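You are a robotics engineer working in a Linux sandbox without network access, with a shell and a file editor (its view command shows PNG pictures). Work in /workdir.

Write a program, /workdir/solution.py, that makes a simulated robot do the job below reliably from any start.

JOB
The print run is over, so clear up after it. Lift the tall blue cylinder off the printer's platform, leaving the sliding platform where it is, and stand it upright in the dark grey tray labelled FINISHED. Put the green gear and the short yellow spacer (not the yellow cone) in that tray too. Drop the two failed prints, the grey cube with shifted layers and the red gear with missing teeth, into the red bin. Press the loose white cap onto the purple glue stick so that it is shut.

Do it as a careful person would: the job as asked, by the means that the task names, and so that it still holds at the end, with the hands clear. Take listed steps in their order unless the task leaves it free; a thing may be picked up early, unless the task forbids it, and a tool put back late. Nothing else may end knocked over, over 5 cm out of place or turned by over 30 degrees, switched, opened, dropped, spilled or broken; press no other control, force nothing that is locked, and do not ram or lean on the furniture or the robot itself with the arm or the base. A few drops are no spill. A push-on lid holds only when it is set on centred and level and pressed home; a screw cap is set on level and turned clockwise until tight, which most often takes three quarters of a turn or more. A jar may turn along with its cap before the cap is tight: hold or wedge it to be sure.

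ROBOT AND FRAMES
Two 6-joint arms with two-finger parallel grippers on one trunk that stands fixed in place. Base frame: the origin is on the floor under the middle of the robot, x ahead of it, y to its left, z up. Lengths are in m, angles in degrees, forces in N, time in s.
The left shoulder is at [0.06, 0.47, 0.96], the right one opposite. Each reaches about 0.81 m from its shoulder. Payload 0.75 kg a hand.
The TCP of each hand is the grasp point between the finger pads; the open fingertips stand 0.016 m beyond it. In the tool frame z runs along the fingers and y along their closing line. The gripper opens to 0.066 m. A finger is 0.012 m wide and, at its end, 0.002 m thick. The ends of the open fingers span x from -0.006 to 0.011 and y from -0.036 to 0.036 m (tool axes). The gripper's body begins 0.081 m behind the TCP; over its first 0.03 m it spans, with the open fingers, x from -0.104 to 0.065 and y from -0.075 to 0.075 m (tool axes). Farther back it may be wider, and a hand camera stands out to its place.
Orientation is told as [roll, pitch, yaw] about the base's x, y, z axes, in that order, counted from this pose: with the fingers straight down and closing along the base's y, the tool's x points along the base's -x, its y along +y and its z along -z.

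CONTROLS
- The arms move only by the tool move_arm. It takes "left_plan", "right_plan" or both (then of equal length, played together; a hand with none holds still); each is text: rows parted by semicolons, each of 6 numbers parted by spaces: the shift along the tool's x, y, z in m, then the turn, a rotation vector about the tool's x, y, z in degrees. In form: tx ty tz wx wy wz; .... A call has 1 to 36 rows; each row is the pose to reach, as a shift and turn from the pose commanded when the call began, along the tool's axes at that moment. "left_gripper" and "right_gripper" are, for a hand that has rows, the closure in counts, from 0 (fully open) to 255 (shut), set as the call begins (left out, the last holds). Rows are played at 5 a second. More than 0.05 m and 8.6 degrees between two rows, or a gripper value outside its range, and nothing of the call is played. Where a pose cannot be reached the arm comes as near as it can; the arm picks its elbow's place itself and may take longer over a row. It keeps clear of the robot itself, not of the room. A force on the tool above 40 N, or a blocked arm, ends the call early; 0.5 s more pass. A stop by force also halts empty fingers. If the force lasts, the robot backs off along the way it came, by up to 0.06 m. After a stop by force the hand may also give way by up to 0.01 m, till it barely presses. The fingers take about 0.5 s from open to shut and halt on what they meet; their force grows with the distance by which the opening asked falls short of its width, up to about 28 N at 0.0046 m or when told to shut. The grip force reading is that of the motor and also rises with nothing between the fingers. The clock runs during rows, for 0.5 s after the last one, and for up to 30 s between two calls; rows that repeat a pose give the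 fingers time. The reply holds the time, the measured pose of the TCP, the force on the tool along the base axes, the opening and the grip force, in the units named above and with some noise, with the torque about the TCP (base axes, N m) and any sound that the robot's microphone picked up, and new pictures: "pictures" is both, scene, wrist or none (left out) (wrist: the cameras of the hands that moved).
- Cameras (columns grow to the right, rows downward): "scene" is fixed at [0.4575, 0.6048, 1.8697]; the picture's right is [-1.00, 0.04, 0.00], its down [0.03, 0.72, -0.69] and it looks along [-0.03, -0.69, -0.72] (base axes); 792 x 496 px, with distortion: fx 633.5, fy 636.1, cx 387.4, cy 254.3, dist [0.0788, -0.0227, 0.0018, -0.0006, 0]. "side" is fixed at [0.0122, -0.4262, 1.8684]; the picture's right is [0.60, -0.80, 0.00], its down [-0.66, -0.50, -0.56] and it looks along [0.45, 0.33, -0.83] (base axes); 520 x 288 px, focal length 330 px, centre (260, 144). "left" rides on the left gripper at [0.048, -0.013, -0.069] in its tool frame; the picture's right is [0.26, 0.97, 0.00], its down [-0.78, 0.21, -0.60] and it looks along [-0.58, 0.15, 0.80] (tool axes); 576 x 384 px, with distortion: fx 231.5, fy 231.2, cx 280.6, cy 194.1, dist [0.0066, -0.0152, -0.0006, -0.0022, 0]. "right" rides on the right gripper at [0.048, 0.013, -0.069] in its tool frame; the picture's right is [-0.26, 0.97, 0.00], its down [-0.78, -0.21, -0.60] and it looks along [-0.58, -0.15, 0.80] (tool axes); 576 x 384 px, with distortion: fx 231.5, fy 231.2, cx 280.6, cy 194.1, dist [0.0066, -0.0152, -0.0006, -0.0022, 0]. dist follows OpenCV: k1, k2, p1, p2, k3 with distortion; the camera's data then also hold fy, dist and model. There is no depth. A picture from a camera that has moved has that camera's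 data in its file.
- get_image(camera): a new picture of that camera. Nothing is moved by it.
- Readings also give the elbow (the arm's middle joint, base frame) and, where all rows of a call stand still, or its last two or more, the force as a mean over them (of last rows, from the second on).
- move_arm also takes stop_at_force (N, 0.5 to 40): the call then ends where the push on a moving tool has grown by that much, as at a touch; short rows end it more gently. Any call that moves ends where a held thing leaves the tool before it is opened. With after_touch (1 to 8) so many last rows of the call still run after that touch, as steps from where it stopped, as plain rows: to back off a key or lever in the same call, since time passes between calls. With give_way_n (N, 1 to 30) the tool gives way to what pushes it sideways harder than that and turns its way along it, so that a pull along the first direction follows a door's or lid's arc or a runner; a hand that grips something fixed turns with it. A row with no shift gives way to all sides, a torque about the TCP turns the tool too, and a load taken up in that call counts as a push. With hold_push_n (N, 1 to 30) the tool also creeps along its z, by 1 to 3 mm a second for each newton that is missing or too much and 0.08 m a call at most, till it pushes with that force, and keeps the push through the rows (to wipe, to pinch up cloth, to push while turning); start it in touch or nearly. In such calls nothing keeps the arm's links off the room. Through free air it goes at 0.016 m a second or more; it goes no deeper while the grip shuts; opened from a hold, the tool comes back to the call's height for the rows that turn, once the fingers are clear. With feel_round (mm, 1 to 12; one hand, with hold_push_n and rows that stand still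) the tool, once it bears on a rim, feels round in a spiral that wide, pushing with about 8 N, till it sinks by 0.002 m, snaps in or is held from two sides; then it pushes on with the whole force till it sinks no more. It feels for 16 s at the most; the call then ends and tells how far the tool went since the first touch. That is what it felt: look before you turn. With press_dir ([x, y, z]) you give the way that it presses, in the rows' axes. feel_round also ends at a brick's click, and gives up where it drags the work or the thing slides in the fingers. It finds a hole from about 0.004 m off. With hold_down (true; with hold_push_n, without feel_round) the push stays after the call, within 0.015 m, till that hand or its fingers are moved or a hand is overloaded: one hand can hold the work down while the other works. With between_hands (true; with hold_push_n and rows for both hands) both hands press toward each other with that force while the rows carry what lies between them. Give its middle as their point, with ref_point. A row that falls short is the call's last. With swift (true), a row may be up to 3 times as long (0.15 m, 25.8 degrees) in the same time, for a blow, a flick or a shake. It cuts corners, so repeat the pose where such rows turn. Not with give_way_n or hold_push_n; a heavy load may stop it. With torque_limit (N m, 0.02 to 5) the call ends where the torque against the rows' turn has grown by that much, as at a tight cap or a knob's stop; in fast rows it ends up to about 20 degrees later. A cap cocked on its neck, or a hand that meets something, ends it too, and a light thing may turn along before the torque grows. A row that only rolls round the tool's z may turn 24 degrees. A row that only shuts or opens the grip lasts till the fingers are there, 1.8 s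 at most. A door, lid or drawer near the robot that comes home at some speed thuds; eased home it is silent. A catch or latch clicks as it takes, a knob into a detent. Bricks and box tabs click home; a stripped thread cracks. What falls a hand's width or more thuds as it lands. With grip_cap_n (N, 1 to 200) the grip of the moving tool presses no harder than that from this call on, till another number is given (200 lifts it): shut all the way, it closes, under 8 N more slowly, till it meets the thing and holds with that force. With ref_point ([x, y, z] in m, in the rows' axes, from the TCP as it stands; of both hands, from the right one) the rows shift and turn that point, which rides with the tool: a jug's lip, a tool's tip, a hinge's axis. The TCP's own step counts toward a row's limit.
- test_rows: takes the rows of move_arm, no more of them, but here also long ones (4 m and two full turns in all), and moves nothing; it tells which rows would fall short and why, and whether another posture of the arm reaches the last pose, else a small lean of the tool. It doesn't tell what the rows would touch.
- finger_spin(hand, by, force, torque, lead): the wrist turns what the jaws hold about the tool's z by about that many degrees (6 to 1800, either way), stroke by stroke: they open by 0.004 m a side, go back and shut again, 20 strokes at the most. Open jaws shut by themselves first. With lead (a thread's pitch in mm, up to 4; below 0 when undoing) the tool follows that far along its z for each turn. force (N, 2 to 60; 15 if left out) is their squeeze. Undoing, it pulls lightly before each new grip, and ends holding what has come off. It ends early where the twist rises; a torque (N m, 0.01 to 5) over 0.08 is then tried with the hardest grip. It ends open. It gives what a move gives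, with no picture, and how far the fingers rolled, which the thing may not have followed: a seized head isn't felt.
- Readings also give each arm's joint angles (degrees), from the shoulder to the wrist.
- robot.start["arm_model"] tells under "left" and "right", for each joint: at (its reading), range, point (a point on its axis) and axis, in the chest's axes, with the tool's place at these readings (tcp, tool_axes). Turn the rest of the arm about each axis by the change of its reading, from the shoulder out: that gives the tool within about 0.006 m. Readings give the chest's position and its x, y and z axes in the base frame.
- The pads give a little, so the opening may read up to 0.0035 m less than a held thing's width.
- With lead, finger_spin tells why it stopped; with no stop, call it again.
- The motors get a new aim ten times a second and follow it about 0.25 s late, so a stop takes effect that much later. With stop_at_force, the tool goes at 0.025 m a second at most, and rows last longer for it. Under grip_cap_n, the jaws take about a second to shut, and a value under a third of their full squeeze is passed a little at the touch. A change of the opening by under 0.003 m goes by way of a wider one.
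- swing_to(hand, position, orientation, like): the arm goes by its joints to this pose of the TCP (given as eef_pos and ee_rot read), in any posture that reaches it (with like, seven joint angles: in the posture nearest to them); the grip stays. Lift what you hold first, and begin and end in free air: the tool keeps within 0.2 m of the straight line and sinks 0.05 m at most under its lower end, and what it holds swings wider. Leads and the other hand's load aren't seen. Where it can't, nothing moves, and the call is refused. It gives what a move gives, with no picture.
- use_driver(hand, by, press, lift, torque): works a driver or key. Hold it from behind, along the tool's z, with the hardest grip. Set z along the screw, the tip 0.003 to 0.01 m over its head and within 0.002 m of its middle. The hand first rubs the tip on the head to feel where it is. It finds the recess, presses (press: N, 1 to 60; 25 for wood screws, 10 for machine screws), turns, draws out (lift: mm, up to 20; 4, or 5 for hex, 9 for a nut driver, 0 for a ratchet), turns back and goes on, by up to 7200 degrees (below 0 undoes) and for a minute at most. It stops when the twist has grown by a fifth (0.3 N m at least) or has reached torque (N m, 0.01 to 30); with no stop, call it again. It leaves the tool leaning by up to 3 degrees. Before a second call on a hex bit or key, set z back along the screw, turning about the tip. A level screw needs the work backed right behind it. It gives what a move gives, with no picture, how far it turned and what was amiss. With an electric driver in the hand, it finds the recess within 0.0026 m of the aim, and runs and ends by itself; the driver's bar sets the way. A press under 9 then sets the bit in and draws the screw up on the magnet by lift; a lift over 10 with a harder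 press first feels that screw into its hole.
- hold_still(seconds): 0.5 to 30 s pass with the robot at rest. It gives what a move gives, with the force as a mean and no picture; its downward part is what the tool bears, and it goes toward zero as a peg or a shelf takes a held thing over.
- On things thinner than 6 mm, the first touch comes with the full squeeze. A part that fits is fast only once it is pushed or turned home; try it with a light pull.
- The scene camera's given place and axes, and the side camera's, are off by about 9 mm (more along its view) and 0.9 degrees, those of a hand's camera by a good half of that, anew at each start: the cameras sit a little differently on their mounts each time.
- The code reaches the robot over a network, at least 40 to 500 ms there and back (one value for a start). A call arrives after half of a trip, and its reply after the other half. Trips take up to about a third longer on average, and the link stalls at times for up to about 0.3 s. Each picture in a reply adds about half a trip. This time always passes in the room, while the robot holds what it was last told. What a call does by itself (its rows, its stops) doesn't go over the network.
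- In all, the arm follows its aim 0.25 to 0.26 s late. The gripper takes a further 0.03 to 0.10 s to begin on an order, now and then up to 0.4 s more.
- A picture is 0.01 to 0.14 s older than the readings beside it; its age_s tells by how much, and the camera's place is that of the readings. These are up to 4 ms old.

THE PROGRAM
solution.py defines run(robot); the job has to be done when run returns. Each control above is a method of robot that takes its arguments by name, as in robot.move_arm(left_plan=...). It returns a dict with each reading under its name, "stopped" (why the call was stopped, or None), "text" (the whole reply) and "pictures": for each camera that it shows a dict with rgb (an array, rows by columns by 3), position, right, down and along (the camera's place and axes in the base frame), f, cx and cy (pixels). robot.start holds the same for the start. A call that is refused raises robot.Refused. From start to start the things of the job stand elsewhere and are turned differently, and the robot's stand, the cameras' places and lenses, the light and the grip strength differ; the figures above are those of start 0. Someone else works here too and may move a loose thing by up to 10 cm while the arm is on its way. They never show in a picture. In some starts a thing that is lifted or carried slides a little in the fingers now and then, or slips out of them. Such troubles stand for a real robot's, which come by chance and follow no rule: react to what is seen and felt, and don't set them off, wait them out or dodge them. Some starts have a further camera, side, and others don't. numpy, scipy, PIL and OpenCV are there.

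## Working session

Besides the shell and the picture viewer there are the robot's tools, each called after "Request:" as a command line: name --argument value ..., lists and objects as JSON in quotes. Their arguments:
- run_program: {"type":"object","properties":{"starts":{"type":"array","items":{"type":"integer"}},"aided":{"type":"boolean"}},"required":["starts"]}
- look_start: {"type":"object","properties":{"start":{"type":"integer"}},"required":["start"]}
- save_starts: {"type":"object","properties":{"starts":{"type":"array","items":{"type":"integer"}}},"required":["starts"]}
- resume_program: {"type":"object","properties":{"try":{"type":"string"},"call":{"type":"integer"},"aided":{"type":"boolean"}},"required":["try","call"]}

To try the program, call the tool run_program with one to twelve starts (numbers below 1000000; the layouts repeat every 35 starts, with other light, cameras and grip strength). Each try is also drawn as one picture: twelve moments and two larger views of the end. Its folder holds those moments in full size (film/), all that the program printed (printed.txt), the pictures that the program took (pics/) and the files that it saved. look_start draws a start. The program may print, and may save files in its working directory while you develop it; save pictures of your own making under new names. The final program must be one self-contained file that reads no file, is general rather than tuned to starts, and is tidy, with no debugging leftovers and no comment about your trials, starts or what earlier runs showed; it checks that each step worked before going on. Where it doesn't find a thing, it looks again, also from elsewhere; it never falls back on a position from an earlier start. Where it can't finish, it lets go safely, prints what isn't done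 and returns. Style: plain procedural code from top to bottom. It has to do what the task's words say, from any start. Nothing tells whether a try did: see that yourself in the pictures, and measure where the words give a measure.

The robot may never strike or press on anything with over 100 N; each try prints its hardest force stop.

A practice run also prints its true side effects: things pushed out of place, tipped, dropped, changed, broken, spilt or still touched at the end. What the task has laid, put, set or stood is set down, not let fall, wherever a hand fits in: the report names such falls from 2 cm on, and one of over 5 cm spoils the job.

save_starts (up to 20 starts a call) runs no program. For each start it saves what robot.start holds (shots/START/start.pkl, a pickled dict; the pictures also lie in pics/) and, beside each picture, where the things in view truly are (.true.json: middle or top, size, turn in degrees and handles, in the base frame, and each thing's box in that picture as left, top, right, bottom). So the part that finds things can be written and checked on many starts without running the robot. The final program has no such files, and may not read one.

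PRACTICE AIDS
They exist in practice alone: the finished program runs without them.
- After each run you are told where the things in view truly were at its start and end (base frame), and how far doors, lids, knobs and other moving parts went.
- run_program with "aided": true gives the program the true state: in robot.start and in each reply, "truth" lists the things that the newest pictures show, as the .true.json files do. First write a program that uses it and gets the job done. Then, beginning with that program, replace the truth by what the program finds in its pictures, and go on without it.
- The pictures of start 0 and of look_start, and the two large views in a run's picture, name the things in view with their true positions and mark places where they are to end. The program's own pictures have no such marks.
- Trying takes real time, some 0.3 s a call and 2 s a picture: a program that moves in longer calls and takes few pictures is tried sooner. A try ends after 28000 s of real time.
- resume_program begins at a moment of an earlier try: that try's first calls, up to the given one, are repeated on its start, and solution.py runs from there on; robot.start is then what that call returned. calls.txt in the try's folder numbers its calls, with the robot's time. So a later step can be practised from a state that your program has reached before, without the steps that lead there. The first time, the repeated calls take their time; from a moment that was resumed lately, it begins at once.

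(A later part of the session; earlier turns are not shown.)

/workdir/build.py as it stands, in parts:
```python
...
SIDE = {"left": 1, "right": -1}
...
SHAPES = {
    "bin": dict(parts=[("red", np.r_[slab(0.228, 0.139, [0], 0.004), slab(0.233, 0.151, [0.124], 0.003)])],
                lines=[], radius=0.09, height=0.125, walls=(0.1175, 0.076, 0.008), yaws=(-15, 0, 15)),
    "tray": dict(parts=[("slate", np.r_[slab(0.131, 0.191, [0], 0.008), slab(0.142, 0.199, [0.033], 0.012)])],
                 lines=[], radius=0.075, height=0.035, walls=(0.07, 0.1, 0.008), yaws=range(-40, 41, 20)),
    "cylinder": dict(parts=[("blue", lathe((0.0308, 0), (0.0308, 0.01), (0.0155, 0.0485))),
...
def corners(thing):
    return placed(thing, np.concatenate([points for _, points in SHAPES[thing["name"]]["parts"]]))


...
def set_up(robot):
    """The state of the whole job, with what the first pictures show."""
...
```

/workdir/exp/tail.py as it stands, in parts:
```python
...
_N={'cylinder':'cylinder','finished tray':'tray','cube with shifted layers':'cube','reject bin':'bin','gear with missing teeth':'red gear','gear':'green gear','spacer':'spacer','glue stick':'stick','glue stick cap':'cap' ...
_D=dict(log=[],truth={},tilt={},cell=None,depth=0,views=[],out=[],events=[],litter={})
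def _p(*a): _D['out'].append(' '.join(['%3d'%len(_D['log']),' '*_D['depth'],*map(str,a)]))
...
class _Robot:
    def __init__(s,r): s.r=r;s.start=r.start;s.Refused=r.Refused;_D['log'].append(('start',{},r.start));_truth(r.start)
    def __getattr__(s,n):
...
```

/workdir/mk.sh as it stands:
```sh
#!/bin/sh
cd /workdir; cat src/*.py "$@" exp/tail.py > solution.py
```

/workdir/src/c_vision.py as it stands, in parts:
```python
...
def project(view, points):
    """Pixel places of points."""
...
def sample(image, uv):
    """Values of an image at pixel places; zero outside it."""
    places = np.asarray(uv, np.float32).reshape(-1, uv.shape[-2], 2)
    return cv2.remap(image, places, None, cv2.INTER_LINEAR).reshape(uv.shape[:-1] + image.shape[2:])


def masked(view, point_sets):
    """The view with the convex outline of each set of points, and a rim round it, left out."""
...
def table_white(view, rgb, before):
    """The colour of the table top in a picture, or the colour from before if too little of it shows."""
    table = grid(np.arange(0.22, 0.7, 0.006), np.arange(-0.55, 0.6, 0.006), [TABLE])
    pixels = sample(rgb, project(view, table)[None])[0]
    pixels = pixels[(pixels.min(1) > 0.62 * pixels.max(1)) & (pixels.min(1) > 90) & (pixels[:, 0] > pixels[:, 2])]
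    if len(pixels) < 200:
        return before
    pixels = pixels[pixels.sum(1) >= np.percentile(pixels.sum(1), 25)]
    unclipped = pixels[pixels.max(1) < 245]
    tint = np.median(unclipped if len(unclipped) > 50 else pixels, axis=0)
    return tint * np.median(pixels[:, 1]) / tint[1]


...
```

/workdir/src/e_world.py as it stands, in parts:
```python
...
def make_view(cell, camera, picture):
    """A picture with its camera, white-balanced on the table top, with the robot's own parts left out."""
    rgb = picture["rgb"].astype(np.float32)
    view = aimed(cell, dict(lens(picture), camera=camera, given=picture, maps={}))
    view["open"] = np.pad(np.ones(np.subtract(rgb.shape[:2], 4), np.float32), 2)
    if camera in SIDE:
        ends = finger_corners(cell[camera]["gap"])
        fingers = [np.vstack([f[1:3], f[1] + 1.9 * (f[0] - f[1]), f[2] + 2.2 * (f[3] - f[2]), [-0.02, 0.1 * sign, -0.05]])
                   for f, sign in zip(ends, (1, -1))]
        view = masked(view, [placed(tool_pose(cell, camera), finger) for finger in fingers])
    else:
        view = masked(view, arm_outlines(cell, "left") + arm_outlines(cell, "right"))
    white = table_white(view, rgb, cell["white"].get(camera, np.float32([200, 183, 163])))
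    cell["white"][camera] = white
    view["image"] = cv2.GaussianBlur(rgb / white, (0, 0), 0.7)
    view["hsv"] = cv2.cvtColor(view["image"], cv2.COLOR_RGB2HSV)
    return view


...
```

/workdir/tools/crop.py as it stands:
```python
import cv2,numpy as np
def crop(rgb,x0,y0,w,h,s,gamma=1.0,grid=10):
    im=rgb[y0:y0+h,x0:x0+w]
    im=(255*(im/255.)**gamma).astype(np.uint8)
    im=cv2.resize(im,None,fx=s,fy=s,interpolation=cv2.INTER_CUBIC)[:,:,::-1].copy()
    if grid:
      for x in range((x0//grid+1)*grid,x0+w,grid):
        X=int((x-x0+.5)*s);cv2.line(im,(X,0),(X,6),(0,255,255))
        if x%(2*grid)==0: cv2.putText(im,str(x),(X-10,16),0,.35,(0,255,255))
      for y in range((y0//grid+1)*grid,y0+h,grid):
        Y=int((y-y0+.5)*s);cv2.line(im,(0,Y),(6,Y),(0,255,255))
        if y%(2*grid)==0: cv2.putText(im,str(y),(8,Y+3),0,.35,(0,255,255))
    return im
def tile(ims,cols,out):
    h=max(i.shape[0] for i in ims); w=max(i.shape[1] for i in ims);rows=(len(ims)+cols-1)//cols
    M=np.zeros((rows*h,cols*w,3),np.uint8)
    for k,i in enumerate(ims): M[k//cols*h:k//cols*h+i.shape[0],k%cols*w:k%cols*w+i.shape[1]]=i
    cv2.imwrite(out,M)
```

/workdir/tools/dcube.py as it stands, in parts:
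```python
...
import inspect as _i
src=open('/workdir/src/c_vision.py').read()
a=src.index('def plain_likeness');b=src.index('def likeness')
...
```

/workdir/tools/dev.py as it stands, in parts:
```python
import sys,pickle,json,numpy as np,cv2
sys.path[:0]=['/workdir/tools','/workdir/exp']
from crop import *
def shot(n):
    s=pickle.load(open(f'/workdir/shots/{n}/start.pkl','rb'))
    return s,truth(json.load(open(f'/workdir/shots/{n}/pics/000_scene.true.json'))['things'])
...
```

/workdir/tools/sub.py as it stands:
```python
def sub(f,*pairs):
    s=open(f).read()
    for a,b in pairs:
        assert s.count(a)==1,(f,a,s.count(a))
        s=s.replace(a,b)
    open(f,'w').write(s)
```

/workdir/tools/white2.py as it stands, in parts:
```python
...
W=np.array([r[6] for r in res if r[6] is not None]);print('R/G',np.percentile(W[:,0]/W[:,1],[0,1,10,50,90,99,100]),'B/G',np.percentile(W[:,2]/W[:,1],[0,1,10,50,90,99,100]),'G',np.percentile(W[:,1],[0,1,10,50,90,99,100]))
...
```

View /workdir/view/a.png

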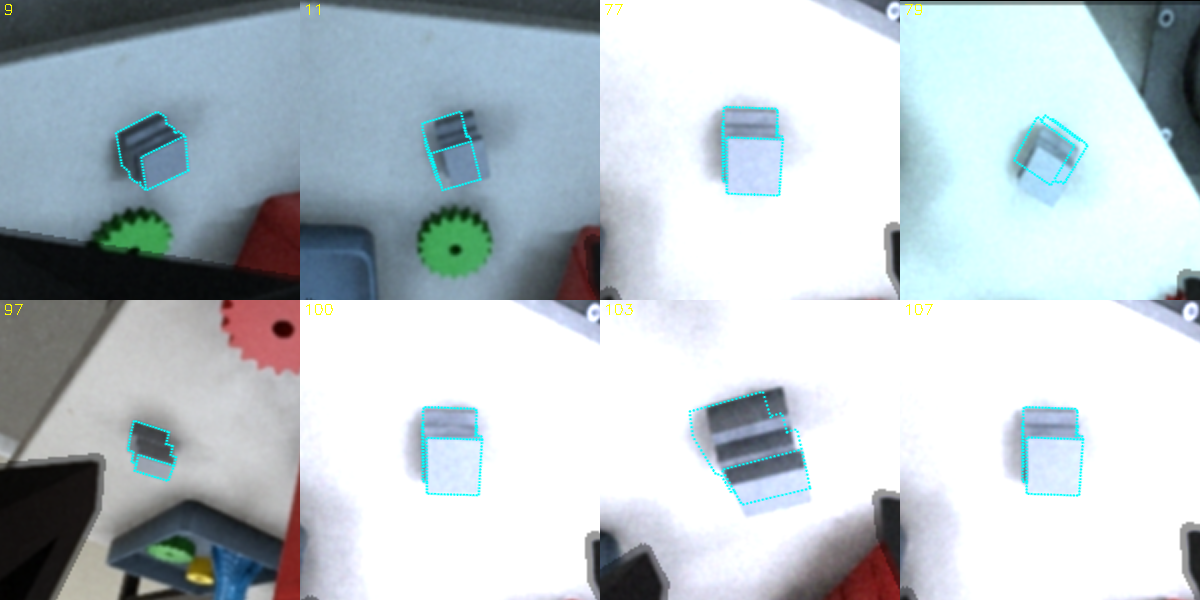

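```bash
cd /workdir && cat > /tmp/e.py <<'EOF'
import sys;sys.path.insert(0,'/workdir/tools')
from sub import sub
sub('src/c_vision.py',
 ('''    pixels = sample(rgb, project(view, table)[None])[0]
    pixels = pixels[(pixels.min(1) > 0.62 * pixels.max(1)) & (pixels.min(1) > 90) & (pixels[:, 0] > pixels[:, 2])]
    if len(pixels) < 200:
''','''    uv = project(view, table)[None]
    pixels = sample(rgb, uv)[sample(view["open"], uv) > 0.99]
    pixels = pixels[(pixels.min(1) > 0.6 * pixels.max(1)) & (pixels.min(1) > 80)]
    if len(pixels) < 150:
'''))
sub('src/e_world.py',
 ('''    white = table_white(view, rgb, cell["white"].get(camera, np.float32([200, 183, 163])))
''','''    bare = masked(view, [corners(thing) for thing in cell["things"].values()])
    white = table_white(bare, rgb, cell["white"].get(camera, np.float32([200, 183, 163])))
'''))
EOF
python3 /tmp/e.py; python3 tools/dcube.py 014_start256 cube 9 11 77 79 103 107; ls shots | wc -l; ls tools; cat tools/dev.py | head -30; ./mk.sh
```

```text
9 trust 0.28 sup 0.89 sure 0.89 show 1.00 px 12 yaw 19 level -0.22 brighter -0.20 even 1.00 own [0.141 0.097] other [0.007 0.007] diff [0.134 0.091] bare 1.00 shade 1.00
11 trust 0.28 sup 0.85 sure 0.85 show 1.00 px 12 yaw 21 level -0.18 brighter -0.12 even 1.00 own [0.141 0.089] other [0.007 0.004] diff [0.135 0.085] bare 1.00 shade 1.00
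77 trust 0.28 sup 0.85 sure 0.85 show 1.00 px 16 yaw 19 level -0.17 brighter -0.19 even 1.00 own [0.139 0.09 ] other [0.007 0.006] diff [0.132 0.084] bare 1.00 shade 1.00
79 trust 0.28 sup 0.87 sure 0.87 show 1.00 px 13 yaw 20 level -0.19 brighter -0.16 even 1.00 own [0.142 0.09 ] other [0.014 0.012] diff [0.127 0.078] bare 1.00 shade 1.00
103 trust 0.46 sup 0.93 sure 0.93 show 1.00 px 22 yaw 19 level -0.19 brighter -0.14 even 1.00 own [0.135 0.086] other [0.009 0.006] diff [0.125 0.079] bare 1.00 shade 1.00
107 trust 0.46 sup 0.86 sure 0.86 show 1.00 px 16 yaw 19 level -0.17 brighter -0.19 even 1.00 own [0.141 0.089] other [0.009 0.006] diff [0.133 0.083] bare 1.00 shade 1.00
40
aplain.py
bplain.py
caperr.py
crop.py
cstat.py
dcube.py
dev.py
drift.py
elb.py
fing.py
fing2.py
fing3.py
fric.py
fric2.py
handov.py
joint.py
lane.py
lib.py
mkplain.py
mont.py
offs.py
shapefit.py
slides.py
sub.py
summ.py
sv.py
t32.py
tfixed.py
tplan.py
tsetup.py
white.py
white2.py
import sys,pickle,json,numpy as np,cv2
sys.path[:0]=['/workdir/tools','/workdir/exp']
from crop import *
def shot(n):
    s=pickle.load(open(f'/workdir/shots/{n}/start.pkl','rb'))
    return s,truth(json.load(open(f'/workdir/shots/{n}/pics/000_scene.true.json'))['things'])
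NAMES={'cylinder':'cylinder','finished tray':'tray','cube with shifted layers':'cube','reject bin':'bin','gear with missing teeth':'red gear','gear':'green gear','spacer':'spacer','glue stick':'stick','glue stick cap':'cap'}
def truth(ts):
    T={}
    for t in ts:
        if t['name']=='finished tray' and 'top' in t and 'tray' not in T: T['tray']=np.r_[t['top'][:2],.94,t['yaw']-90]
        if t['name'] in NAMES and 'centre' in t and NAMES[t['name']] not in T:
            T[NAMES[t['name']]]=np.r_[t['centre'][:2],t['foot_top_z'][0],t['yaw']-(90 if 'bin' in t['name'] else 0)]
    if 'cap' not in T and 'bin' in T: T['cap']=np.r_[T['bin'][:2]+[-.14,.1],.94,0]
    return T
def proj(c,P):
    Q=(np.asarray(P)-c['position'])@np.array([c['right'],c['down'],c['along']]).T
    x,y=Q[...,0]/Q[...,2],Q[...,1]/Q[...,2];k1,k2,p1,p2,k3=c.get('dist',np.zeros(5));r=x*x+y*y;g=1+r*(k1+r*(k2+r*k3))
    return np.stack([c['cx']+c['f']*(x*g+2*p1*x*y+p2*(r+2*x*x)),c['cy']+c.get('fy',c['f'])*(y*g+p1*(r+2*y*y)+2*p2*x*y)],-1)
```

Request:
save_starts --starts '[1000,1001,1002,1003,1004,1005,1006,1007,1008,1009,1010,1011,1012,1013,1014,1015,1016,1017,1018,1019]'

```text
shots/1000: start.pkl, pics/000_scene.true.json, pics/000_right.true.json, pics/000_left.true.json, pics/000_side.true.json
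shots/1001: start.pkl, pics/000_scene.true.json, pics/000_right.true.json, pics/000_left.true.json, pics/000_side.true.json
shots/1002: start.pkl, pics/000_scene.true.json, pics/000_right.true.json, pics/000_left.true.json, pics/000_side.true.json
shots/1003: start.pkl, pics/000_scene.true.json, pics/000_right.true.json, pics/000_left.true.json, pics/000_side.true.json
shots/1004: start.pkl, pics/000_scene.true.json, pics/000_right.true.json, pics/000_left.true.json, pics/000_side.true.json
shots/1005: start.pkl, pics/000_scene.true.json, pics/000_right.true.json, pics/000_left.true.json, pics/000_side.true.json
shots/1006: start.pkl, pics/000_scene.true.json, pics/000_right.true.json, pics/000_left.true.json, pics/000_side.true.json
shots/1007: start.pkl, pics/000_scene.true.json, pics/000_right.true.json, pics/000_left.true.json, pics/000_side.true.json
shots/1008: start.pkl, pics/000_scene.true.json, pics/000_right.true.json, pics/000_left.true.json, pics/000_side.true.json
shots/1009: start.pkl, pics/000_scene.true.json, pics/000_right.true.json, pics/000_left.true.json, pics/000_side.true.json
shots/1010: start.pkl, pics/000_scene.true.json, pics/000_right.true.json, pics/000_left.true.json, pics/000_side.true.json
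shots/1011: start.pkl, pics/000_scene.true.json, pics/000_right.true.json, pics/000_left.true.json, pics/000_side.true.json
shots/1012: start.pkl, pics/000_scene.true.json, pics/000_right.true.json, pics/000_left.true.json, pics/000_side.true.json
shots/1013: start.pkl, pics/000_scene.true.json, pics/000_right.true.json, pics/000_left.true.json, pics/000_side.true.json
shots/1014: start.pkl, pics/000_scene.true.json, pics/000_right.true.json, pics/000_left.true.json, pics/000_side.true.json
shots/1015: start.pkl, pics/000_scene.true.json, pics/000_right.true.json, pics/000_left.true.json, pics/000_side.true.json
shots/1016: start.pkl, pics/000_scene.true.json, pics/000_right.true.json, pics/000_left.true.json, pics/000_side.true.json
shots/1017: start.pkl, pics/000_scene.true.json, pics/000_right.true.json, pics/000_left.true.json, pics/000_side.true.json
shots/1018: start.pkl, pics/000_scene.true.json, pics/000_right.true.json, pics/000_left.true.json, pics/000_side.true.json
shots/1019: start.pkl, pics/000_scene.true.json, pics/000_right.true.json, pics/000_left.true.json, pics/000_side.true.json
```

```bash
cd /workdir && cat tools/tsetup.py; df -h /workdir | tail -1; du -sh runs shots
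```

```text
from lib import *
FE=pickle.load(open('/workdir/view/fing3.pkl','rb'))[1]
t0=time.time()
for n in range(int(sys.argv[1]),int(sys.argv[2])):
    s,T=shot(n)
    if len(sys.argv)>3: del s['pictures']['side']
    cell=set_up(types.SimpleNamespace(start=s))
    m=[np.linalg.norm(cell[h]['mount']['position']-np.array([.0478,-.01265*SIDE[h],-.0697])-FE[str(n)+h][:3])*1000 for h in SIDE]
    e={k:(np.linalg.norm(cell['things'][k]['at'][:2]-T[k][:2]) if k in cell['things'] else 9) for k in SHAPES}
    print(n,'mount %.1f %.1f'%tuple(m),'med %.3f'%np.median(list(e.values())),{k:(round(float(x),2),(cell['things'][k]['at'][:2]-T['bin'][:2]).round(2).tolist() if x<9 else '') for k,x in e.items() if x>.04})
print(time.time()-t0)
/dev/vda        252G  4.2G   77G   6% /
2.5G	runs
253M	shots
```

```bash
cd /workdir && cat > tools/tset2.py <<'EOF'
from lib import *
M=[];W=[]
for n in sorted(int(d.split('/')[-1]) for d in glob.glob('/workdir/shots/*')):
    if not int(sys.argv[1])<=n<int(sys.argv[2]): continue
    s,T=shot(n)
    cell=set_up(types.SimpleNamespace(start=s))
    M+=[(cell[h]['mount']['position']-np.array([.0478,-.01265*SIDE[h],-.0697]))*1000 for h in SIDE]
    W+=[cell['white'][c] for c in cell['fixed']]
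    e={k:(np.linalg.norm(cell['things'][k]['at'][:2]-T[k][:2]) if k in cell['things'] else 9) for k in SHAPES if k in T}
    bad={k:round(float(x),2) for k,x in e.items() if x>.045}
    if bad or 'side' not in cell['fixed']: print(n,cell['fixed'],bad,cell['white']['scene'].round())
M=np.array(M);W=np.array(W);print(M.std(0),np.abs(M).max(0),W[:,1].min(),W[:,1].max())
EOF
python3 tools/tset2.py 0 2000
```

```text
4 ['scene', 'side'] {'cap': 0.37} [192. 178. 165.]
5 ['scene', 'side'] {'spacer': 9.0} [218. 205. 193.]
7 ['scene', 'side'] {'cube': 9.0} [192. 174. 154.]
11 ['scene', 'side'] {'spacer': 1.08, 'cube': 9.0} [235. 217. 191.]
14 ['scene', 'side'] {'cube': 9.0, 'cap': 0.76} [206. 195. 174.]
24 ['scene', 'side'] {'spacer': 0.95} [175. 169. 154.]
25 ['scene', 'side'] {'cap': 0.26} [206. 198. 179.]
36 ['scene', 'side'] {'cap': 0.37} [197. 195. 184.]
38 ['scene', 'side'] {'spacer': 0.96} [242. 224. 198.]
1001 ['scene', 'side'] {'cap': 0.26} [199. 186. 167.]
1004 ['scene', 'side'] {'spacer': 0.96} [224. 212. 196.]
[4.838 2.956 4.937] [15.472  7.19  14.656] 149.61914 243.55078
```

```bash
cd /workdir && python3 - <<'EOF'
import sys;sys.path.insert(0,'/workdir/tools')
from sub import sub
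sub('exp/tail.py',("s.r=r;s.start=r.start;","s.r=r;s.start=dict(r.start,pictures={k:v for k,v in r.start['pictures'].items() if k!='side' or not _NOSIDE});"),("_D=dict(log","_NOSIDE=True\n_D=dict(log"))
EOF
./mk.sh; rm -rf runs/00[0-9]_*/pics runs/00[0-9]_*/film
```

```text
(no output)
```

Request:
run_program --starts '[256,292,328,364,400,436,472,508,544,580]' --aided true

```text
start 256: the program ran to its end; ended at 263 s after 141 calls; force stops 0; side effects: none; picture: runs/016_start256/film.png
truly, at the start (base frame, m): cylinder middle [0.669, -0.332, 1.113], turned 90.0 degrees; finished tray top [0.497, -0.412, 0.944], turned -89.0 degrees; cube with shifted layers middle [0.361, -0.258, 0.952], turned 20.0 degrees; reject bin middle [0.53, -0.09, 1.002], turned 90.0 degrees; gear with missing teeth middle [0.35, -0.107, 0.948], turned 45.0 degrees; gear middle [0.434, -0.255, 0.948], turned -139.0 degrees; spacer middle [0.356, -0.512, 0.952], turned -75.0 degrees; glue stick middle [0.374, 0.118, 0.982], turned 6.0 degrees; finished tray middle [0.497, -0.412, 0.957], turned -89.0 degrees; cone middle [0.633, 0.485, 0.971], turned 136.0 degrees; star knob middle [0.633, 0.585, 0.958], turned 116.0 degrees; sample tray middle [0.665, 0.535, 0.955], turned 87.0 degrees; print platform middle [0.689, -0.332, 1.036], slid to 0.0 (shut 0.0, open 0.16); bench scale tare button middle [0.614, 0.24, 0.959], slid to -0.0 (shut 0.0, open 0.002); gear middle [0.695, 0.485, 0.952], turned 162.0 degrees
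truly, at the end (base frame, m): cylinder middle [0.517, -0.357, 1.013], turned 91.0 degrees; finished tray top [0.497, -0.412, 0.944], turned -89.0 degrees; cube with shifted layers middle [0.573, -0.052, 0.958], turned -134.0 degrees; reject bin middle [0.53, -0.09, 1.002], turned 90.0 degrees; gear with missing teeth middle [0.465, -0.119, 0.952], turned 35.0 degrees; gear middle [0.475, -0.428, 0.952], turned 101.0 degrees; spacer middle [0.532, -0.454, 0.956], turned -59.0 degrees; glue stick middle [0.372, 0.119, 0.982], turned 6.0 degrees; finished tray middle [0.497, -0.412, 0.957], turned -89.0 degrees; glue stick cap middle [0.372, 0.119, 1.022], turned 95.0 degrees; cone middle [0.633, 0.485, 0.971], turned 136.0 degrees; star knob middle [0.633, 0.585, 0.958], turned 116.0 degrees; print platform middle [0.689, -0.332, 1.036], slid to 0.0 (shut 0.0, open 0.16); sample tray middle [0.665, 0.535, 0.955], turned 87.0 degrees
truly, parts that move: print platform slides from 0 (shut) to 160 (open) mm: 0 at the start, 0 to 0 on the way, 0 at the end; bench scale tare button slides from 0 (shut) to 2 (open) mm: -0 at the start, -0 to -0 on the way, -0 at the end; printer stop key slides from 0 (shut) to 3 (open) mm: -0 at the start, -0 to -0 on the way, -0 at the end; printer heat key slides from 0 (shut) to 3 (open) mm: -0 at the start, -0 to -0 on the way, -0 at the end; printer print key slides from 0 (shut) to 3 (open) mm: -0 at the start, -0 to -0 on the way, -0 at the end; printer home key slides from 0 (shut) to 3 (open) mm: -0 at the start, -0 to -0 on the way, -0 at the end; printer park key slides from 0 (shut) to 3 (open) mm: -0 at the start, -0 to -0 on the way, -0 at the end; print head slides from -5 (shut) to 125 (open) mm: -0 at the start, -0 to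 -0 on the way, -0 at the end
All done.
calls 142 cpu 21 pics 45

start 292: the program ran to its end; ended at 280 s after 139 calls; force stops 0; side effects: none; picture: runs/016_start292/film.png
truly, at the start (base frame, m): cylinder middle [0.669, -0.132, 1.113], turned 90.0 degrees; finished tray top [0.51, -0.15, 0.944], turned 90.0 degrees; cube with shifted layers middle [0.36, -0.001, 0.952], turned -63.0 degrees; reject bin middle [0.53, 0.11, 1.002], turned 90.0 degrees; gear with missing teeth middle [0.344, 0.113, 0.948], turned 6.0 degrees; gear middle [0.322, -0.155, 0.948], turned -87.0 degrees; spacer middle [0.343, -0.218, 0.952], turned -164.0 degrees; glue stick middle [0.449, 0.287, 0.982], turned 13.0 degrees; glue stick cap middle [0.39, 0.21, 0.954], turned 90.0 degrees; bench scale tare button middle [0.614, 0.44, 0.959], slid to -0.0 (shut 0.0, open 0.002); finished tray middle [0.51, -0.15, 0.957], turned 90.0 degrees; cone middle [0.633, 0.685, 0.971], turned 136.0 degrees
truly, at the end (base frame, m): cylinder middle [0.53, -0.099, 1.013], turned 97.0 degrees; finished tray top [0.509, -0.149, 0.944], turned 90.0 degrees; cube with shifted layers middle [0.487, 0.062, 0.957], turned 48.0 degrees; reject bin middle [0.53, 0.11, 1.002], turned 90.0 degrees; gear with missing teeth middle [0.5, 0.103, 0.965], turned -47.0 degrees; gear middle [0.487, -0.166, 0.952], turned -154.0 degrees; spacer middle [0.544, -0.181, 0.956], turned 173.0 degrees; glue stick middle [0.446, 0.289, 0.982], turned 12.0 degrees; glue stick cap middle [0.446, 0.289, 1.022], turned 119.0 degrees; bench scale tare button middle [0.614, 0.44, 0.959], slid to -0.0 (shut 0.0, open 0.002)
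truly, parts that move: bench scale tare button slides from 0 (shut) to 2 (open) mm: -0 at the start, -0 to -0 on the way, -0 at the end; printer print key slides from 0 (shut) to 3 (open) mm: -0 at the start, -0 to -0 on the way, -0 at the end; printer home key slides from 0 (shut) to 3 (open) mm: -0 at the start, -0 to -0 on the way, -0 at the end; print platform slides from 0 (shut) to 160 (open) mm: 0 at the start, 0 to 0 on the way, 0 at the end; printer stop key slides from 0 (shut) to 3 (open) mm: -0 at the start, -0 to -0 on the way, -0 at the end; printer heat key slides from 0 (shut) to 3 (open) mm: -0 at the start, -0 to -0 on the way, -0 at the end; upright cable chain slides from -2 (shut) to 168 (open) mm: 0.2 at the start, 0.2 to 0.3 on the way, 0.3 at the end; print head slides from -5 (shut) to 125 (open) mm: -0 at the start, -0 to -0 on the way, -0 at the end
All done.
calls 140 cpu 19 pics 46 105:litter cube moved 9; 105:moved cube [ 2. -9.  0.] tilt 84

start 328: the program ran to its end; ended at 222 s after 136 calls; force stops 0; side effects: none; picture: runs/016_start328/film.png
truly, at the start (base frame, m): cylinder middle [0.669, -0.232, 1.113], turned 90.0 degrees; finished tray top [0.51, -0.25, 0.944], turned 90.0 degrees; cube with shifted layers middle [0.383, -0.137, 0.952], turned -146.0 degrees; reject bin middle [0.53, 0.01, 1.002], turned 90.0 degrees; gear with missing teeth middle [0.345, -0.023, 0.948], turned 143.0 degrees; gear middle [0.379, -0.232, 0.948], turned -3.0 degrees; spacer middle [0.388, -0.3, 0.952], turned 72.0 degrees; glue stick middle [0.454, 0.209, 0.982], turned -168.0 degrees; finished tray middle [0.51, -0.25, 0.957], turned 90.0 degrees; bench scale tare button middle [0.614, 0.34, 0.959], slid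 to -0.0 (shut 0.0, open 0.002); cone middle [0.633, 0.585, 0.971], turned 136.0 degrees; glue stick cap middle [0.39, 0.11, 0.954], turned 90.0 degrees; star knob middle [0.633, 0.685, 0.958], turned 116.0 degrees
truly, at the end (base frame, m): cylinder middle [0.536, -0.195, 1.013], turned 101.0 degrees; finished tray top [0.509, -0.248, 0.944], turned 90.0 degrees; cube with shifted layers middle [0.558, -0.038, 0.958], turned 73.0 degrees; reject bin middle [0.53, 0.01, 1.002], turned 90.0 degrees; gear with missing teeth middle [0.463, -0.018, 0.952], turned 135.0 degrees; gear middle [0.488, -0.265, 0.952], turned -44.0 degrees; spacer middle [0.544, -0.291, 0.956], turned 55.0 degrees; glue stick middle [0.453, 0.21, 0.982], turned -168.0 degrees; glue stick cap middle [0.453, 0.21, 1.022], turned 105.0 degrees; finished tray middle [0.509, -0.248, 0.957], turned 90.0 degrees; bench scale tare button middle [0.614, 0.34, 0.959], slid to -0.0 (shut 0.0, open 0.002); cone middle [0.633, 0.585, 0.971], turned 136.0 degrees
truly, parts that move: bench scale tare button slides from 0 (shut) to 2 (open) mm: -0 at the start, -0 to -0 on the way, -0 at the end; print platform slides from 0 (shut) to 160 (open) mm: 0 at the start, 0 to 0 on the way, -0 at the end; printer stop key slides from 0 (shut) to 3 (open) mm: -0 at the start, -0 to -0 on the way, -0 at the end; printer heat key slides from 0 (shut) to 3 (open) mm: -0 at the start, -0 to -0 on the way, -0 at the end; printer print key slides from 0 (shut) to 3 (open) mm: -0 at the start, -0 to -0 on the way, -0 at the end; upright cable chain slides from -2 (shut) to 168 (open) mm: 0.2 at the start, 0.2 to 0.3 on the way, 0.3 at the end; print head slides from -5 (shut) to 125 (open) mm: -0 at the start, -0 to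 -0 on the way, -0 at the end; filament feed lever turns from 0 (shut) to 60 (open) degrees: -0 at the start, -0 to -0 on the way, -0 at the end
All done.
calls 137 cpu 18 pics 44

start 364: the program ran to its end; ended at 298 s after 158 calls; force stops 0; side effects: none; picture: runs/016_start364/film.png
truly, at the start (base frame, m): cylinder middle [0.669, -0.232, 1.113], turned 90.0 degrees; finished tray top [0.51, -0.25, 0.944], turned 90.0 degrees; cube with shifted layers middle [0.395, -0.132, 0.952], turned 66.0 degrees; reject bin middle [0.53, 0.01, 1.002], turned 90.0 degrees; gear with missing teeth middle [0.341, 0.035, 0.948], turned -85.0 degrees; gear middle [0.363, -0.206, 0.948], turned 10.0 degrees; spacer middle [0.471, -0.399, 0.952], turned 114.0 degrees; glue stick middle [0.389, 0.164, 0.982], turned 130.0 degrees; finished tray middle [0.51, -0.25, 0.957], turned 90.0 degrees; bench scale tare button middle [0.614, 0.34, 0.959], slid to -0.0 (shut 0.0, open 0.002); cone middle [0.633, 0.585, 0.971], turned 136.0 degrees; glue stick cap middle [0.39, 0.11, 0.954], turned 90.0 degrees; star knob middle [0.633, 0.685, 0.958], turned 116.0 degrees
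truly, at the end (base frame, m): cylinder middle [0.533, -0.195, 1.013], turned 98.0 degrees; finished tray top [0.51, -0.249, 0.944], turned 90.0 degrees; cube with shifted layers middle [0.517, -0.029, 0.956], turned 134.0 degrees; reject bin middle [0.53, 0.01, 1.002], turned 90.0 degrees; gear with missing teeth middle [0.464, -0.017, 0.952], turned -98.0 degrees; gear middle [0.487, -0.266, 0.952], turned -34.0 degrees; spacer middle [0.544, -0.291, 0.956], turned 70.0 degrees; glue stick middle [0.389, 0.164, 0.982], turned 130.0 degrees; glue stick cap middle [0.389, 0.164, 1.022], turned 15.0 degrees; finished tray middle [0.51, -0.249, 0.957], turned 90.0 degrees; bench scale tare button middle [0.614, 0.34, 0.959], slid to -0.0 (shut 0.0, open 0.002); cone middle [0.633, 0.585, 0.971], turned 136.0 degrees
truly, parts that move: bench scale tare button slides from 0 (shut) to 2 (open) mm: -0 at the start, -0 to -0 on the way, -0 at the end; print platform slides from 0 (shut) to 160 (open) mm: 0 at the start, 0 to 0 on the way, 0 at the end; printer stop key slides from 0 (shut) to 3 (open) mm: -0 at the start, -0 to -0 on the way, -0 at the end; printer heat key slides from 0 (shut) to 3 (open) mm: -0 at the start, -0 to -0 on the way, -0 at the end; upright cable chain slides from -2 (shut) to 168 (open) mm: 0.2 at the start, 0.2 to 0.3 on the way, 0.3 at the end; print head slides from -5 (shut) to 125 (open) mm: -0 at the start, -0 to -0 on the way, -0 at the end; filament feed lever turns from 0 (shut) to 60 (open) degrees: -0 at the start, -0 to -0 on the way, -0 at the end; printer gantry slides from 0 (shut) to 168 (open) mm: 0.5 at the start, 0.5 to 0.7 on the way, 0.7 at the end
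All done.
calls 159 cpu 20 pics 46

start 400: the program ran to its end; ended at 263 s after 165 calls; force stops 0; side effects: none; picture: runs/016_start400/film.png
truly, at the start (base frame, m): cylinder middle [0.619, -0.332, 1.113], turned 90.0 degrees; finished tray top [0.453, -0.384, 0.944], turned 93.0 degrees; cube with shifted layers middle [0.287, -0.234, 0.952], turned -38.0 degrees; reject bin middle [0.48, -0.09, 1.002], turned 90.0 degrees; gear with missing teeth middle [0.277, -0.114, 0.948], turned -133.0 degrees; gear middle [0.297, -0.394, 0.948], turned -38.0 degrees; spacer middle [0.376, -0.536, 0.952], turned -163.0 degrees; glue stick middle [0.36, 0.129, 0.982], turned -63.0 degrees; finished tray middle [0.453, -0.384, 0.957], turned 93.0 degrees; cone middle [0.583, 0.485, 0.971], turned 136.0 degrees; star knob middle [0.583, 0.585, 0.958], turned 116.0 degrees; print platform middle [0.639, -0.332, 1.036], slid to 0.0 (shut 0.0, open 0.16); sample tray middle [0.615, 0.535, 0.955], turned 87.0 degrees; gear middle [0.645, 0.485, 0.952], turned 162.0 degrees; test cube middle [0.645, 0.585, 0.956], turned 163.0 degrees; bench scale middle [0.65, 0.295, 0.949], turned -90.0 degrees
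truly, at the end (base frame, m): cylinder middle [0.478, -0.331, 1.013], turned 94.0 degrees; finished tray top [0.453, -0.384, 0.944], turned 93.0 degrees; cube with shifted layers middle [0.486, -0.077, 0.957], turned 37.0 degrees; reject bin middle [0.48, -0.09, 1.002], turned 90.0 degrees; gear with missing teeth middle [0.411, -0.122, 0.952], turned -151.0 degrees; gear middle [0.435, -0.403, 0.952], turned -58.0 degrees; spacer middle [0.496, -0.425, 0.956], turned 178.0 degrees; glue stick middle [0.361, 0.128, 0.982], turned -63.0 degrees; finished tray middle [0.453, -0.384, 0.957], turned 93.0 degrees; glue stick cap middle [0.361, 0.128, 1.022], turned 99.0 degrees; print platform middle [0.639, -0.332, 1.036], slid to 0.0 (shut 0.0, open 0.16); sample tray middle [0.615, 0.535, 0.955], turned 87.0 degrees; bench scale tare button middle [0.564, 0.24, 0.959], slid to -0.0 (shut 0.0, open 0.002); gear middle [0.645, 0.485, 0.952], turned 162.0 degrees
truly, parts that move: print platform slides from 0 (shut) to 160 (open) mm: 0 at the start, 0 to 0 on the way, 0 at the end; bench scale tare button slides from 0 (shut) to 2 (open) mm: -0 at the start, -0 to -0 on the way, -0 at the end; printer stop key slides from 0 (shut) to 3 (open) mm: -0 at the start, -0 to -0 on the way, -0 at the end; printer heat key slides from 0 (shut) to 3 (open) mm: -0 at the start, -0 to -0 on the way, -0 at the end; printer print key slides from 0 (shut) to 3 (open) mm: -0 at the start, -0 to -0 on the way, -0 at the end; printer home key slides from 0 (shut) to 3 (open) mm: -0 at the start, -0 to -0 on the way, -0 at the end; printer park key slides from 0 (shut) to 3 (open) mm: -0 at the start, -0 to -0 on the way, -0 at the end; print head slides from -5 (shut) to 125 (open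) mm: -0 at the start, -0 to -0 on the way, -0 at the end
All done.
calls 166 cpu 25 pics 54 41:moved green gear [36. 92.  0.] tilt 0

start 436: the program ran to its end; ended at 232 s after 137 calls; force stops 0; side effects: none; picture: runs/016_start436/film.png
truly, at the start (base frame, m): cylinder middle [0.619, -0.182, 1.113], turned 90.0 degrees; finished tray top [0.46, -0.2, 0.944], turned 90.0 degrees; cube with shifted layers middle [0.283, -0.036, 0.952], turned 140.0 degrees; reject bin middle [0.48, 0.06, 1.002], turned 90.0 degrees; gear with missing teeth middle [0.307, 0.099, 0.948], turned -88.0 degrees; gear middle [0.28, -0.173, 0.948], turned 3.0 degrees; spacer middle [0.391, -0.369, 0.952], turned 89.0 degrees; glue stick middle [0.287, 0.202, 0.982], turned -152.0 degrees; bench scale tare button middle [0.564, 0.39, 0.959], slid to -0.0 (shut 0.0, open 0.002); glue stick cap middle [0.34, 0.16, 0.954], turned 90.0 degrees; finished tray middle [0.46, -0.2, 0.957], turned 90.0 degrees; cone middle [0.583, 0.635, 0.971], turned 136.0 degrees; bench scale middle [0.65, 0.445, 0.949], turned -90.0 degrees; gear middle [0.645, 0.635, 0.952], turned 162.0 degrees; sample tray middle [0.615, 0.685, 0.955], turned 87.0 degrees; star knob middle [0.583, 0.735, 0.958], turned 116.0 degrees
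truly, at the end (base frame, m): cylinder middle [0.487, -0.15, 1.013], turned 98.0 degrees; finished tray top [0.46, -0.2, 0.944], turned 90.0 degrees; cube with shifted layers middle [0.398, 0.012, 0.957], turned -111.0 degrees; reject bin middle [0.48, 0.06, 1.002], turned 90.0 degrees; gear with missing teeth middle [0.462, 0.046, 0.952], turned 88.0 degrees; gear middle [0.438, -0.217, 0.952], turned -46.0 degrees; spacer middle [0.496, -0.243, 0.956], turned 90.0 degrees; glue stick middle [0.288, 0.202, 0.982], turned -152.0 degrees; glue stick cap middle [0.288, 0.202, 1.022], turned 170.0 degrees; bench scale tare button middle [0.564, 0.39, 0.959], slid to -0.0 (shut 0.0, open 0.002); cone middle [0.583, 0.635, 0.971], turned 136.0 degrees; finished tray middle [0.46, -0.2, 0.957], turned 90.0 degrees; bench scale middle [0.65, 0.445, 0.949], turned -90.0 degrees; gear middle [0.645, 0.635, 0.952], turned 162.0 degrees; sample tray middle [0.615, 0.685, 0.955], turned 87.0 degrees; star knob middle [0.583, 0.735, 0.958], turned 116.0 degrees
truly, parts that move: bench scale tare button slides from 0 (shut) to 2 (open) mm: -0 at the start, -0 to -0 on the way, -0 at the end; printer print key slides from 0 (shut) to 3 (open) mm: -0 at the start, -0 to -0 on the way, -0 at the end; printer home key slides from 0 (shut) to 3 (open) mm: -0 at the start, -0 to -0 on the way, -0 at the end; printer park key slides from 0 (shut) to 3 (open) mm: -0 at the start, -0 to -0 on the way, -0 at the end; printer stop key slides from 0 (shut) to 3 (open) mm: -0 at the start, -0 to -0 on the way, -0 at the end; print platform slides from 0 (shut) to 160 (open) mm: 0 at the start, 0 to 0 on the way, 0 at the end; printer heat key slides from 0 (shut) to 3 (open) mm: -0 at the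 start, -0 to -0 on the way, -0 at the end; upright cable chain slides from -2 (shut) to 168 (open) mm: 0.2 at the start, 0.2 to 0.3 on the way, 0.3 at the end
All done.
calls 138 cpu 18 pics 44

start 472: the program ran to its end; ended at 243 s after 156 calls; force stops 0; side effects: none; picture: runs/016_start472/film.png
truly, at the start (base frame, m): cylinder middle [0.719, -0.382, 1.113], turned 90.0 degrees; finished tray top [0.56, -0.4, 0.944], turned 90.0 degrees; cube with shifted layers middle [0.393, -0.307, 0.952], turned 83.0 degrees; reject bin middle [0.58, -0.14, 1.002], turned 90.0 degrees; gear with missing teeth middle [0.399, -0.166, 0.948], turned 130.0 degrees; gear middle [0.382, -0.39, 0.948], turned 145.0 degrees; spacer middle [0.376, -0.473, 0.952], turned 46.0 degrees; glue stick middle [0.605, 0.127, 0.982], turned 141.0 degrees; finished tray middle [0.56, -0.4, 0.957], turned 90.0 degrees; cone middle [0.683, 0.435, 0.971], turned 136.0 degrees; star knob middle [0.683, 0.535, 0.958], turned 116.0 degrees
truly, at the end (base frame, m): cylinder middle [0.593, -0.346, 1.013], turned 93.0 degrees; finished tray top [0.56, -0.399, 0.944], turned 90.0 degrees; cube with shifted layers middle [0.599, -0.098, 0.957], turned -44.0 degrees; reject bin middle [0.58, -0.14, 1.002], turned 90.0 degrees; gear with missing teeth middle [0.505, -0.172, 0.952], turned 129.0 degrees; gear middle [0.537, -0.419, 0.952], turned 139.0 degrees; spacer middle [0.594, -0.442, 0.956], turned 54.0 degrees; glue stick middle [0.605, 0.126, 0.982], turned 141.0 degrees; finished tray middle [0.56, -0.399, 0.957], turned 90.0 degrees; cone middle [0.683, 0.435, 0.971], turned 136.0 degrees; star knob middle [0.683, 0.535, 0.958], turned 116.0 degrees
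truly, parts that move: bench scale tare button slides from 0 (shut) to 2 (open) mm: -0 at the start, -0 to -0 on the way, -0 at the end; print platform slides from 0 (shut) to 160 (open) mm: 0 at the start, 0 to 0 on the way, 0 at the end; upright cable chain slides from -2 (shut) to 168 (open) mm: 0.2 at the start, 0.2 to 0.3 on the way, 0.3 at the end; print head slides from -5 (shut) to 125 (open) mm: -0 at the start, -0 to -0 on the way, -0 at the end; printer stop key slides from 0 (shut) to 3 (open) mm: -0 at the start, -0 to -0 on the way, -0 at the end; printer heat key slides from 0 (shut) to 3 (open) mm: -0 at the start, -0 to -0 on the way, -0 at the end; filament feed lever turns from 0 (shut) to 60 (open) degrees: -0 at the start, -0 to -0 on the way, -0 at the end; printer gantry slides from 0 (shut) to 168 (open) mm: 0.5 at the start, 0.5 to 0.6 on the way, 0.6 at the end
All done.
calls 157 cpu 18 pics 47

start 508: the program ran to its end; ended at 292 s after 167 calls; force stops 0; side effects: none; picture: runs/016_start508/film.png
truly, at the start (base frame, m): cylinder middle [0.619, -0.332, 1.113], turned 90.0 degrees; finished tray top [0.46, -0.35, 0.944], turned 90.0 degrees; cube with shifted layers middle [0.292, -0.216, 0.952], turned -166.0 degrees; reject bin middle [0.48, -0.09, 1.002], turned 90.0 degrees; gear with missing teeth middle [0.283, -0.1, 0.948], turned 97.0 degrees; gear middle [0.272, -0.335, 0.948], turned 89.0 degrees; spacer middle [0.392, -0.513, 0.952], turned -160.0 degrees; glue stick middle [0.496, 0.075, 0.982], turned 50.0 degrees; finished tray middle [0.46, -0.35, 0.957], turned 90.0 degrees; cone middle [0.583, 0.485, 0.971], turned 136.0 degrees; star knob middle [0.583, 0.585, 0.958], turned 116.0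 degrees; sample tray middle [0.615, 0.535, 0.955], turned 87.0 degrees; print platform middle [0.639, -0.332, 1.036], slid to 0.0 (shut 0.0, open 0.16); gear middle [0.645, 0.485, 0.952], turned 162.0 degrees; bench scale tare button middle [0.564, 0.24, 0.959], slid to -0.0 (shut 0.0, open 0.002); test cube middle [0.645, 0.585, 0.956], turned 163.0 degrees
truly, at the end (base frame, m): cylinder middle [0.493, -0.3, 1.013], turned 99.0 degrees; finished tray top [0.46, -0.349, 0.944], turned 90.0 degrees; cube with shifted layers middle [0.464, -0.116, 0.956], turned 145.0 degrees; reject bin middle [0.48, -0.09, 1.002], turned 90.0 degrees; gear with missing teeth middle [0.414, -0.115, 0.952], turned 81.0 degrees; gear middle [0.441, -0.368, 0.952], turned 58.0 degrees; spacer middle [0.497, -0.392, 0.956], turned 145.0 degrees; glue stick middle [0.496, 0.075, 0.982], turned 50.0 degrees; finished tray middle [0.46, -0.349, 0.957], turned 90.0 degrees; print platform middle [0.639, -0.332, 1.036], slid to 0.0 (shut 0.0, open 0.16); bench scale tare button middle [0.564, 0.24, 0.959], slid to -0.0 (shut 0.0, open 0.002)
truly, parts that move: print platform slides from 0 (shut) to 160 (open) mm: 0 at the start, 0 to 0 on the way, 0 at the end; bench scale tare button slides from 0 (shut) to 2 (open) mm: -0 at the start, -0 to -0 on the way, -0 at the end; printer stop key slides from 0 (shut) to 3 (open) mm: -0 at the start, -0 to -0 on the way, -0 at the end; printer heat key slides from 0 (shut) to 3 (open) mm: -0 at the start, -0 to -0 on the way, -0 at the end; printer print key slides from 0 (shut) to 3 (open) mm: -0 at the start, -0 to -0 on the way, -0 at the end; printer home key slides from 0 (shut) to 3 (open) mm: -0 at the start, -0 to -0 on the way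, -0 at the end; printer park key slides from 0 (shut) to 3 (open) mm: -0 at the start, -0 to -0 on the way, -0 at the end; upright cable chain slides from -2 (shut) to 168 (open) mm: 0.2 at the start, 0.2 to 0.2 on the way, 0.2 at the end
All done.
calls 168 cpu 26 pics 54 59:moved spacer [69. 13.  0.] tilt 0; 102:litter red gear moved 15

start 544: the program ran to its end; ended at 224 s after 142 calls; force stops 0; side effects: none; picture: runs/016_start544/film.png
truly, at the start (base frame, m): cylinder middle [0.719, -0.182, 1.113], turned 90.0 degrees; finished tray top [0.523, -0.236, 0.944], turned -95.0 degrees; cube with shifted layers middle [0.557, -0.053, 0.952], turned 115.0 degrees; reject bin middle [0.58, 0.06, 1.002], turned 90.0 degrees; gear with missing teeth middle [0.478, -0.074, 0.948], turned -171.0 degrees; gear middle [0.394, -0.137, 0.948], turned 86.0 degrees; spacer middle [0.408, -0.323, 0.952], turned -62.0 degrees; glue stick middle [0.541, 0.264, 0.982], turned 62.0 degrees; finished tray middle [0.523, -0.236, 0.957], turned -95.0 degrees; glue stick cap middle [0.44, 0.16, 0.954], turned 90.0 degrees; bench scale tare button middle [0.664, 0.39, 0.959], slid to -0.0 (shut 0.0, open 0.002)
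truly, at the end (base frame, m): cylinder middle [0.549, -0.188, 1.013], turned 96.0 degrees; finished tray top [0.523, -0.236, 0.944], turned -95.0 degrees; cube with shifted layers middle [0.592, 0.024, 0.957], turned 127.0 degrees; reject bin middle [0.58, 0.06, 1.002], turned 90.0 degrees; gear with missing teeth middle [0.499, 0.017, 0.952], turned -112.0 degrees; gear middle [0.499, -0.252, 0.952], turned 38.0 degrees; spacer middle [0.554, -0.282, 0.956], turned -73.0 degrees; glue stick middle [0.54, 0.264, 0.982], turned 62.0 degrees; glue stick cap middle [0.54, 0.264, 1.022], turned 106.0 degrees; finished tray middle [0.523, -0.236, 0.957], turned -95.0 degrees; bench scale tare button middle [0.664, 0.39, 0.959], slid to -0.0 (shut 0.0, open 0.002)
truly, parts that move: bench scale tare button slides from 0 (shut) to 2 (open) mm: -0 at the start, -0 to -0 on the way, -0 at the end; print platform slides from 0 (shut) to 160 (open) mm: 0 at the start, 0 to 0 on the way, -0 at the end; upright cable chain slides from -2 (shut) to 168 (open) mm: 0.2 at the start, 0.2 to 0.2 on the way, 0.2 at the end; print head slides from -5 (shut) to 125 (open) mm: -0 at the start, -0 to -0 on the way, -0 at the end; printer stop key slides from 0 (shut) to 3 (open) mm: -0 at the start, -0 to -0 on the way, -0 at the end; printer heat key slides from 0 (shut) to 3 (open) mm: -0 at the start, -0 to -0 on the way, -0 at the end; filament feed lever turns from 0 (shut) to 60 (open) degrees: -0 at the start, -0 to -0 on the way, -0 at the end; printer park key slides from 0 (shut) to 3 (open) mm: -0 at the start, -0 to -0 on the way, -0 at the end
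All done.
calls 143 cpu 19 pics 46

start 580: the program ran to its end; ended at 280 s after 156 calls; force stops 0; side effects: none; picture: runs/016_start580/film.png
truly, at the start (base frame, m): cylinder middle [0.719, -0.182, 1.113], turned 90.0 degrees; finished tray top [0.531, -0.2, 0.944], turned 86.0 degrees; cube with shifted layers middle [0.424, -0.006, 0.952], turned 149.0 degrees; reject bin middle [0.58, 0.06, 1.002], turned 90.0 degrees; gear with missing teeth middle [0.377, 0.069, 0.948], turned 74.0 degrees; gear middle [0.375, -0.193, 0.948], turned 13.0 degrees; spacer middle [0.397, -0.378, 0.952], turned 152.0 degrees; glue stick middle [0.62, 0.209, 0.982], turned -171.0 degrees; glue stick cap middle [0.44, 0.16, 0.954], turned 90.0 degrees; finished tray middle [0.531, -0.2, 0.957], turned 86.0 degrees; bench scale tare button middle [0.664, 0.39, 0.959], slid to -0.0 (shut 0.0, open 0.002)
truly, at the end (base frame, m): cylinder middle [0.562, -0.156, 1.013], turned 99.0 degrees; finished tray top [0.531, -0.202, 0.944], turned 85.0 degrees; cube with shifted layers middle [0.561, 0.01, 0.956], turned 80.0 degrees; reject bin middle [0.58, 0.06, 1.002], turned 90.0 degrees; gear with missing teeth middle [0.52, 0.057, 0.966], turned 92.0 degrees; gear middle [0.51, -0.216, 0.952], turned -28.0 degrees; spacer middle [0.565, -0.248, 0.956], turned 148.0 degrees; glue stick middle [0.618, 0.208, 0.982], turned -171.0 degrees; bench scale tare button middle [0.664, 0.39, 0.959], slid to -0.0 (shut 0.0, open 0.002); glue stick cap middle [0.618, 0.208, 1.022], turned 105.0 degrees; finished tray middle [0.531, -0.202, 0.957], turned 85.0 degrees
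truly, parts that move: bench scale tare button slides from 0 (shut) to 2 (open) mm: -0 at the start, -0 to -0 on the way, -0 at the end; print platform slides from 0 (shut) to 160 (open) mm: 0 at the start, 0 to 0 on the way, 0 at the end; upright cable chain slides from -2 (shut) to 168 (open) mm: 0.2 at the start, 0.2 to 0.3 on the way, 0.3 at the end; print head slides from -5 (shut) to 125 (open) mm: -0 at the start, -0 to -0 on the way, -0 at the end; printer stop key slides from 0 (shut) to 3 (open) mm: -0 at the start, -0 to -0 on the way, -0 at the end; printer heat key slides from 0 (shut) to 3 (open) mm: -0 at the start, -0 to -0 on the way, -0 at the end; filament feed lever turns from 0 (shut) to 60 (open) degrees: -0 at the start, -0 to -0 on the way, -0 at the end; printer park key slides from 0 (shut) to 3 (open) mm: -0 at the start, -0 to -0 on the way, -0 at the end
All done.
calls 157 cpu 24 pics 50 52:moved spacer [43. 35.  0.] tilt 0; 114:moved cube [30. -5.  0.] tilt 0
```

```bash
cd /workdir && cat tools/slides.py; python3 tools/slides.py '01[3-6]_*' | cut -c1-230 | head -50
```

```text
import pickle,sys,glob,numpy as np
np.set_printoptions(suppress=True,precision=1)
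for d in sorted(sum([glob.glob('runs/'+p) for p in sys.argv[1:]],[])):
    L,V=pickle.load(open(d+'/log.pkl','rb'));ep={}
    for v in V:
        c=pickle.loads(v['state']);s=v['cam']
        if s in('left','right') and c[s]['load']:
            ld=c[s]['load'];ep.setdefault(ld['name'],[]).append((v['call']+1,ld['at']*1000,ld['turn'],ld['name'] in v['shown']))
    out=[]
    for k,e in ep.items():
        dd=max(np.linalg.norm(x[1]-e[0][1]) for x in e);da=max(np.degrees(np.arccos(min(1,x[2][:,2]@e[0][2][:,2]))) for x in e)
        if dd>2.5 or da>3 or not all(x[3] for x in e): out.append('%s %.0fmm %.0fdeg unseen %d/%d'%(k,dd,da,sum(not x[3] for x in e),len(e)))
    if out: print(d[5:],'; '.join(out))
013_start105 cube 4mm 3deg unseen 0/2
013_start141 cube 1mm 8deg unseen 0/2
013_start212 cube 3mm 7deg unseen 0/2
013_start283 red gear 1mm 7deg unseen 0/2
013_start32 cylinder 7mm 4deg unseen 1/11; spacer 7mm 30deg unseen 0/12; red gear 4mm 3deg unseen 0/2; cap 3mm 3deg unseen 0/5
013_start33 red gear 7mm 1deg unseen 0/2
013_start354 cylinder 5mm 0deg unseen 0/2; red gear 0mm 0deg unseen 1/2; cap 3mm 4deg unseen 0/3
014_start148 cube 0mm 0deg unseen 1/2
014_start220 cylinder 1mm 2deg unseen 1/4; cube 0mm 0deg unseen 1/2
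014_start40 cube 3mm 3deg unseen 0/2
014_start76 cylinder 6mm 0deg unseen 0/2
016_start328 cylinder 13mm 4deg unseen 0/2
016_start400 spacer 3mm 3deg unseen 0/4; red gear 5mm 2deg unseen 0/2
016_start436 red gear 4mm 3deg unseen 0/2
016_start472 cylinder 8mm 3deg unseen 0/2
016_start508 cylinder 9mm 5deg unseen 0/4
016_start544 red gear 4mm 2deg unseen 0/2
016_start580 cylinder 5mm 1deg unseen 0/2; cube 4mm 1deg unseen 0/2
```

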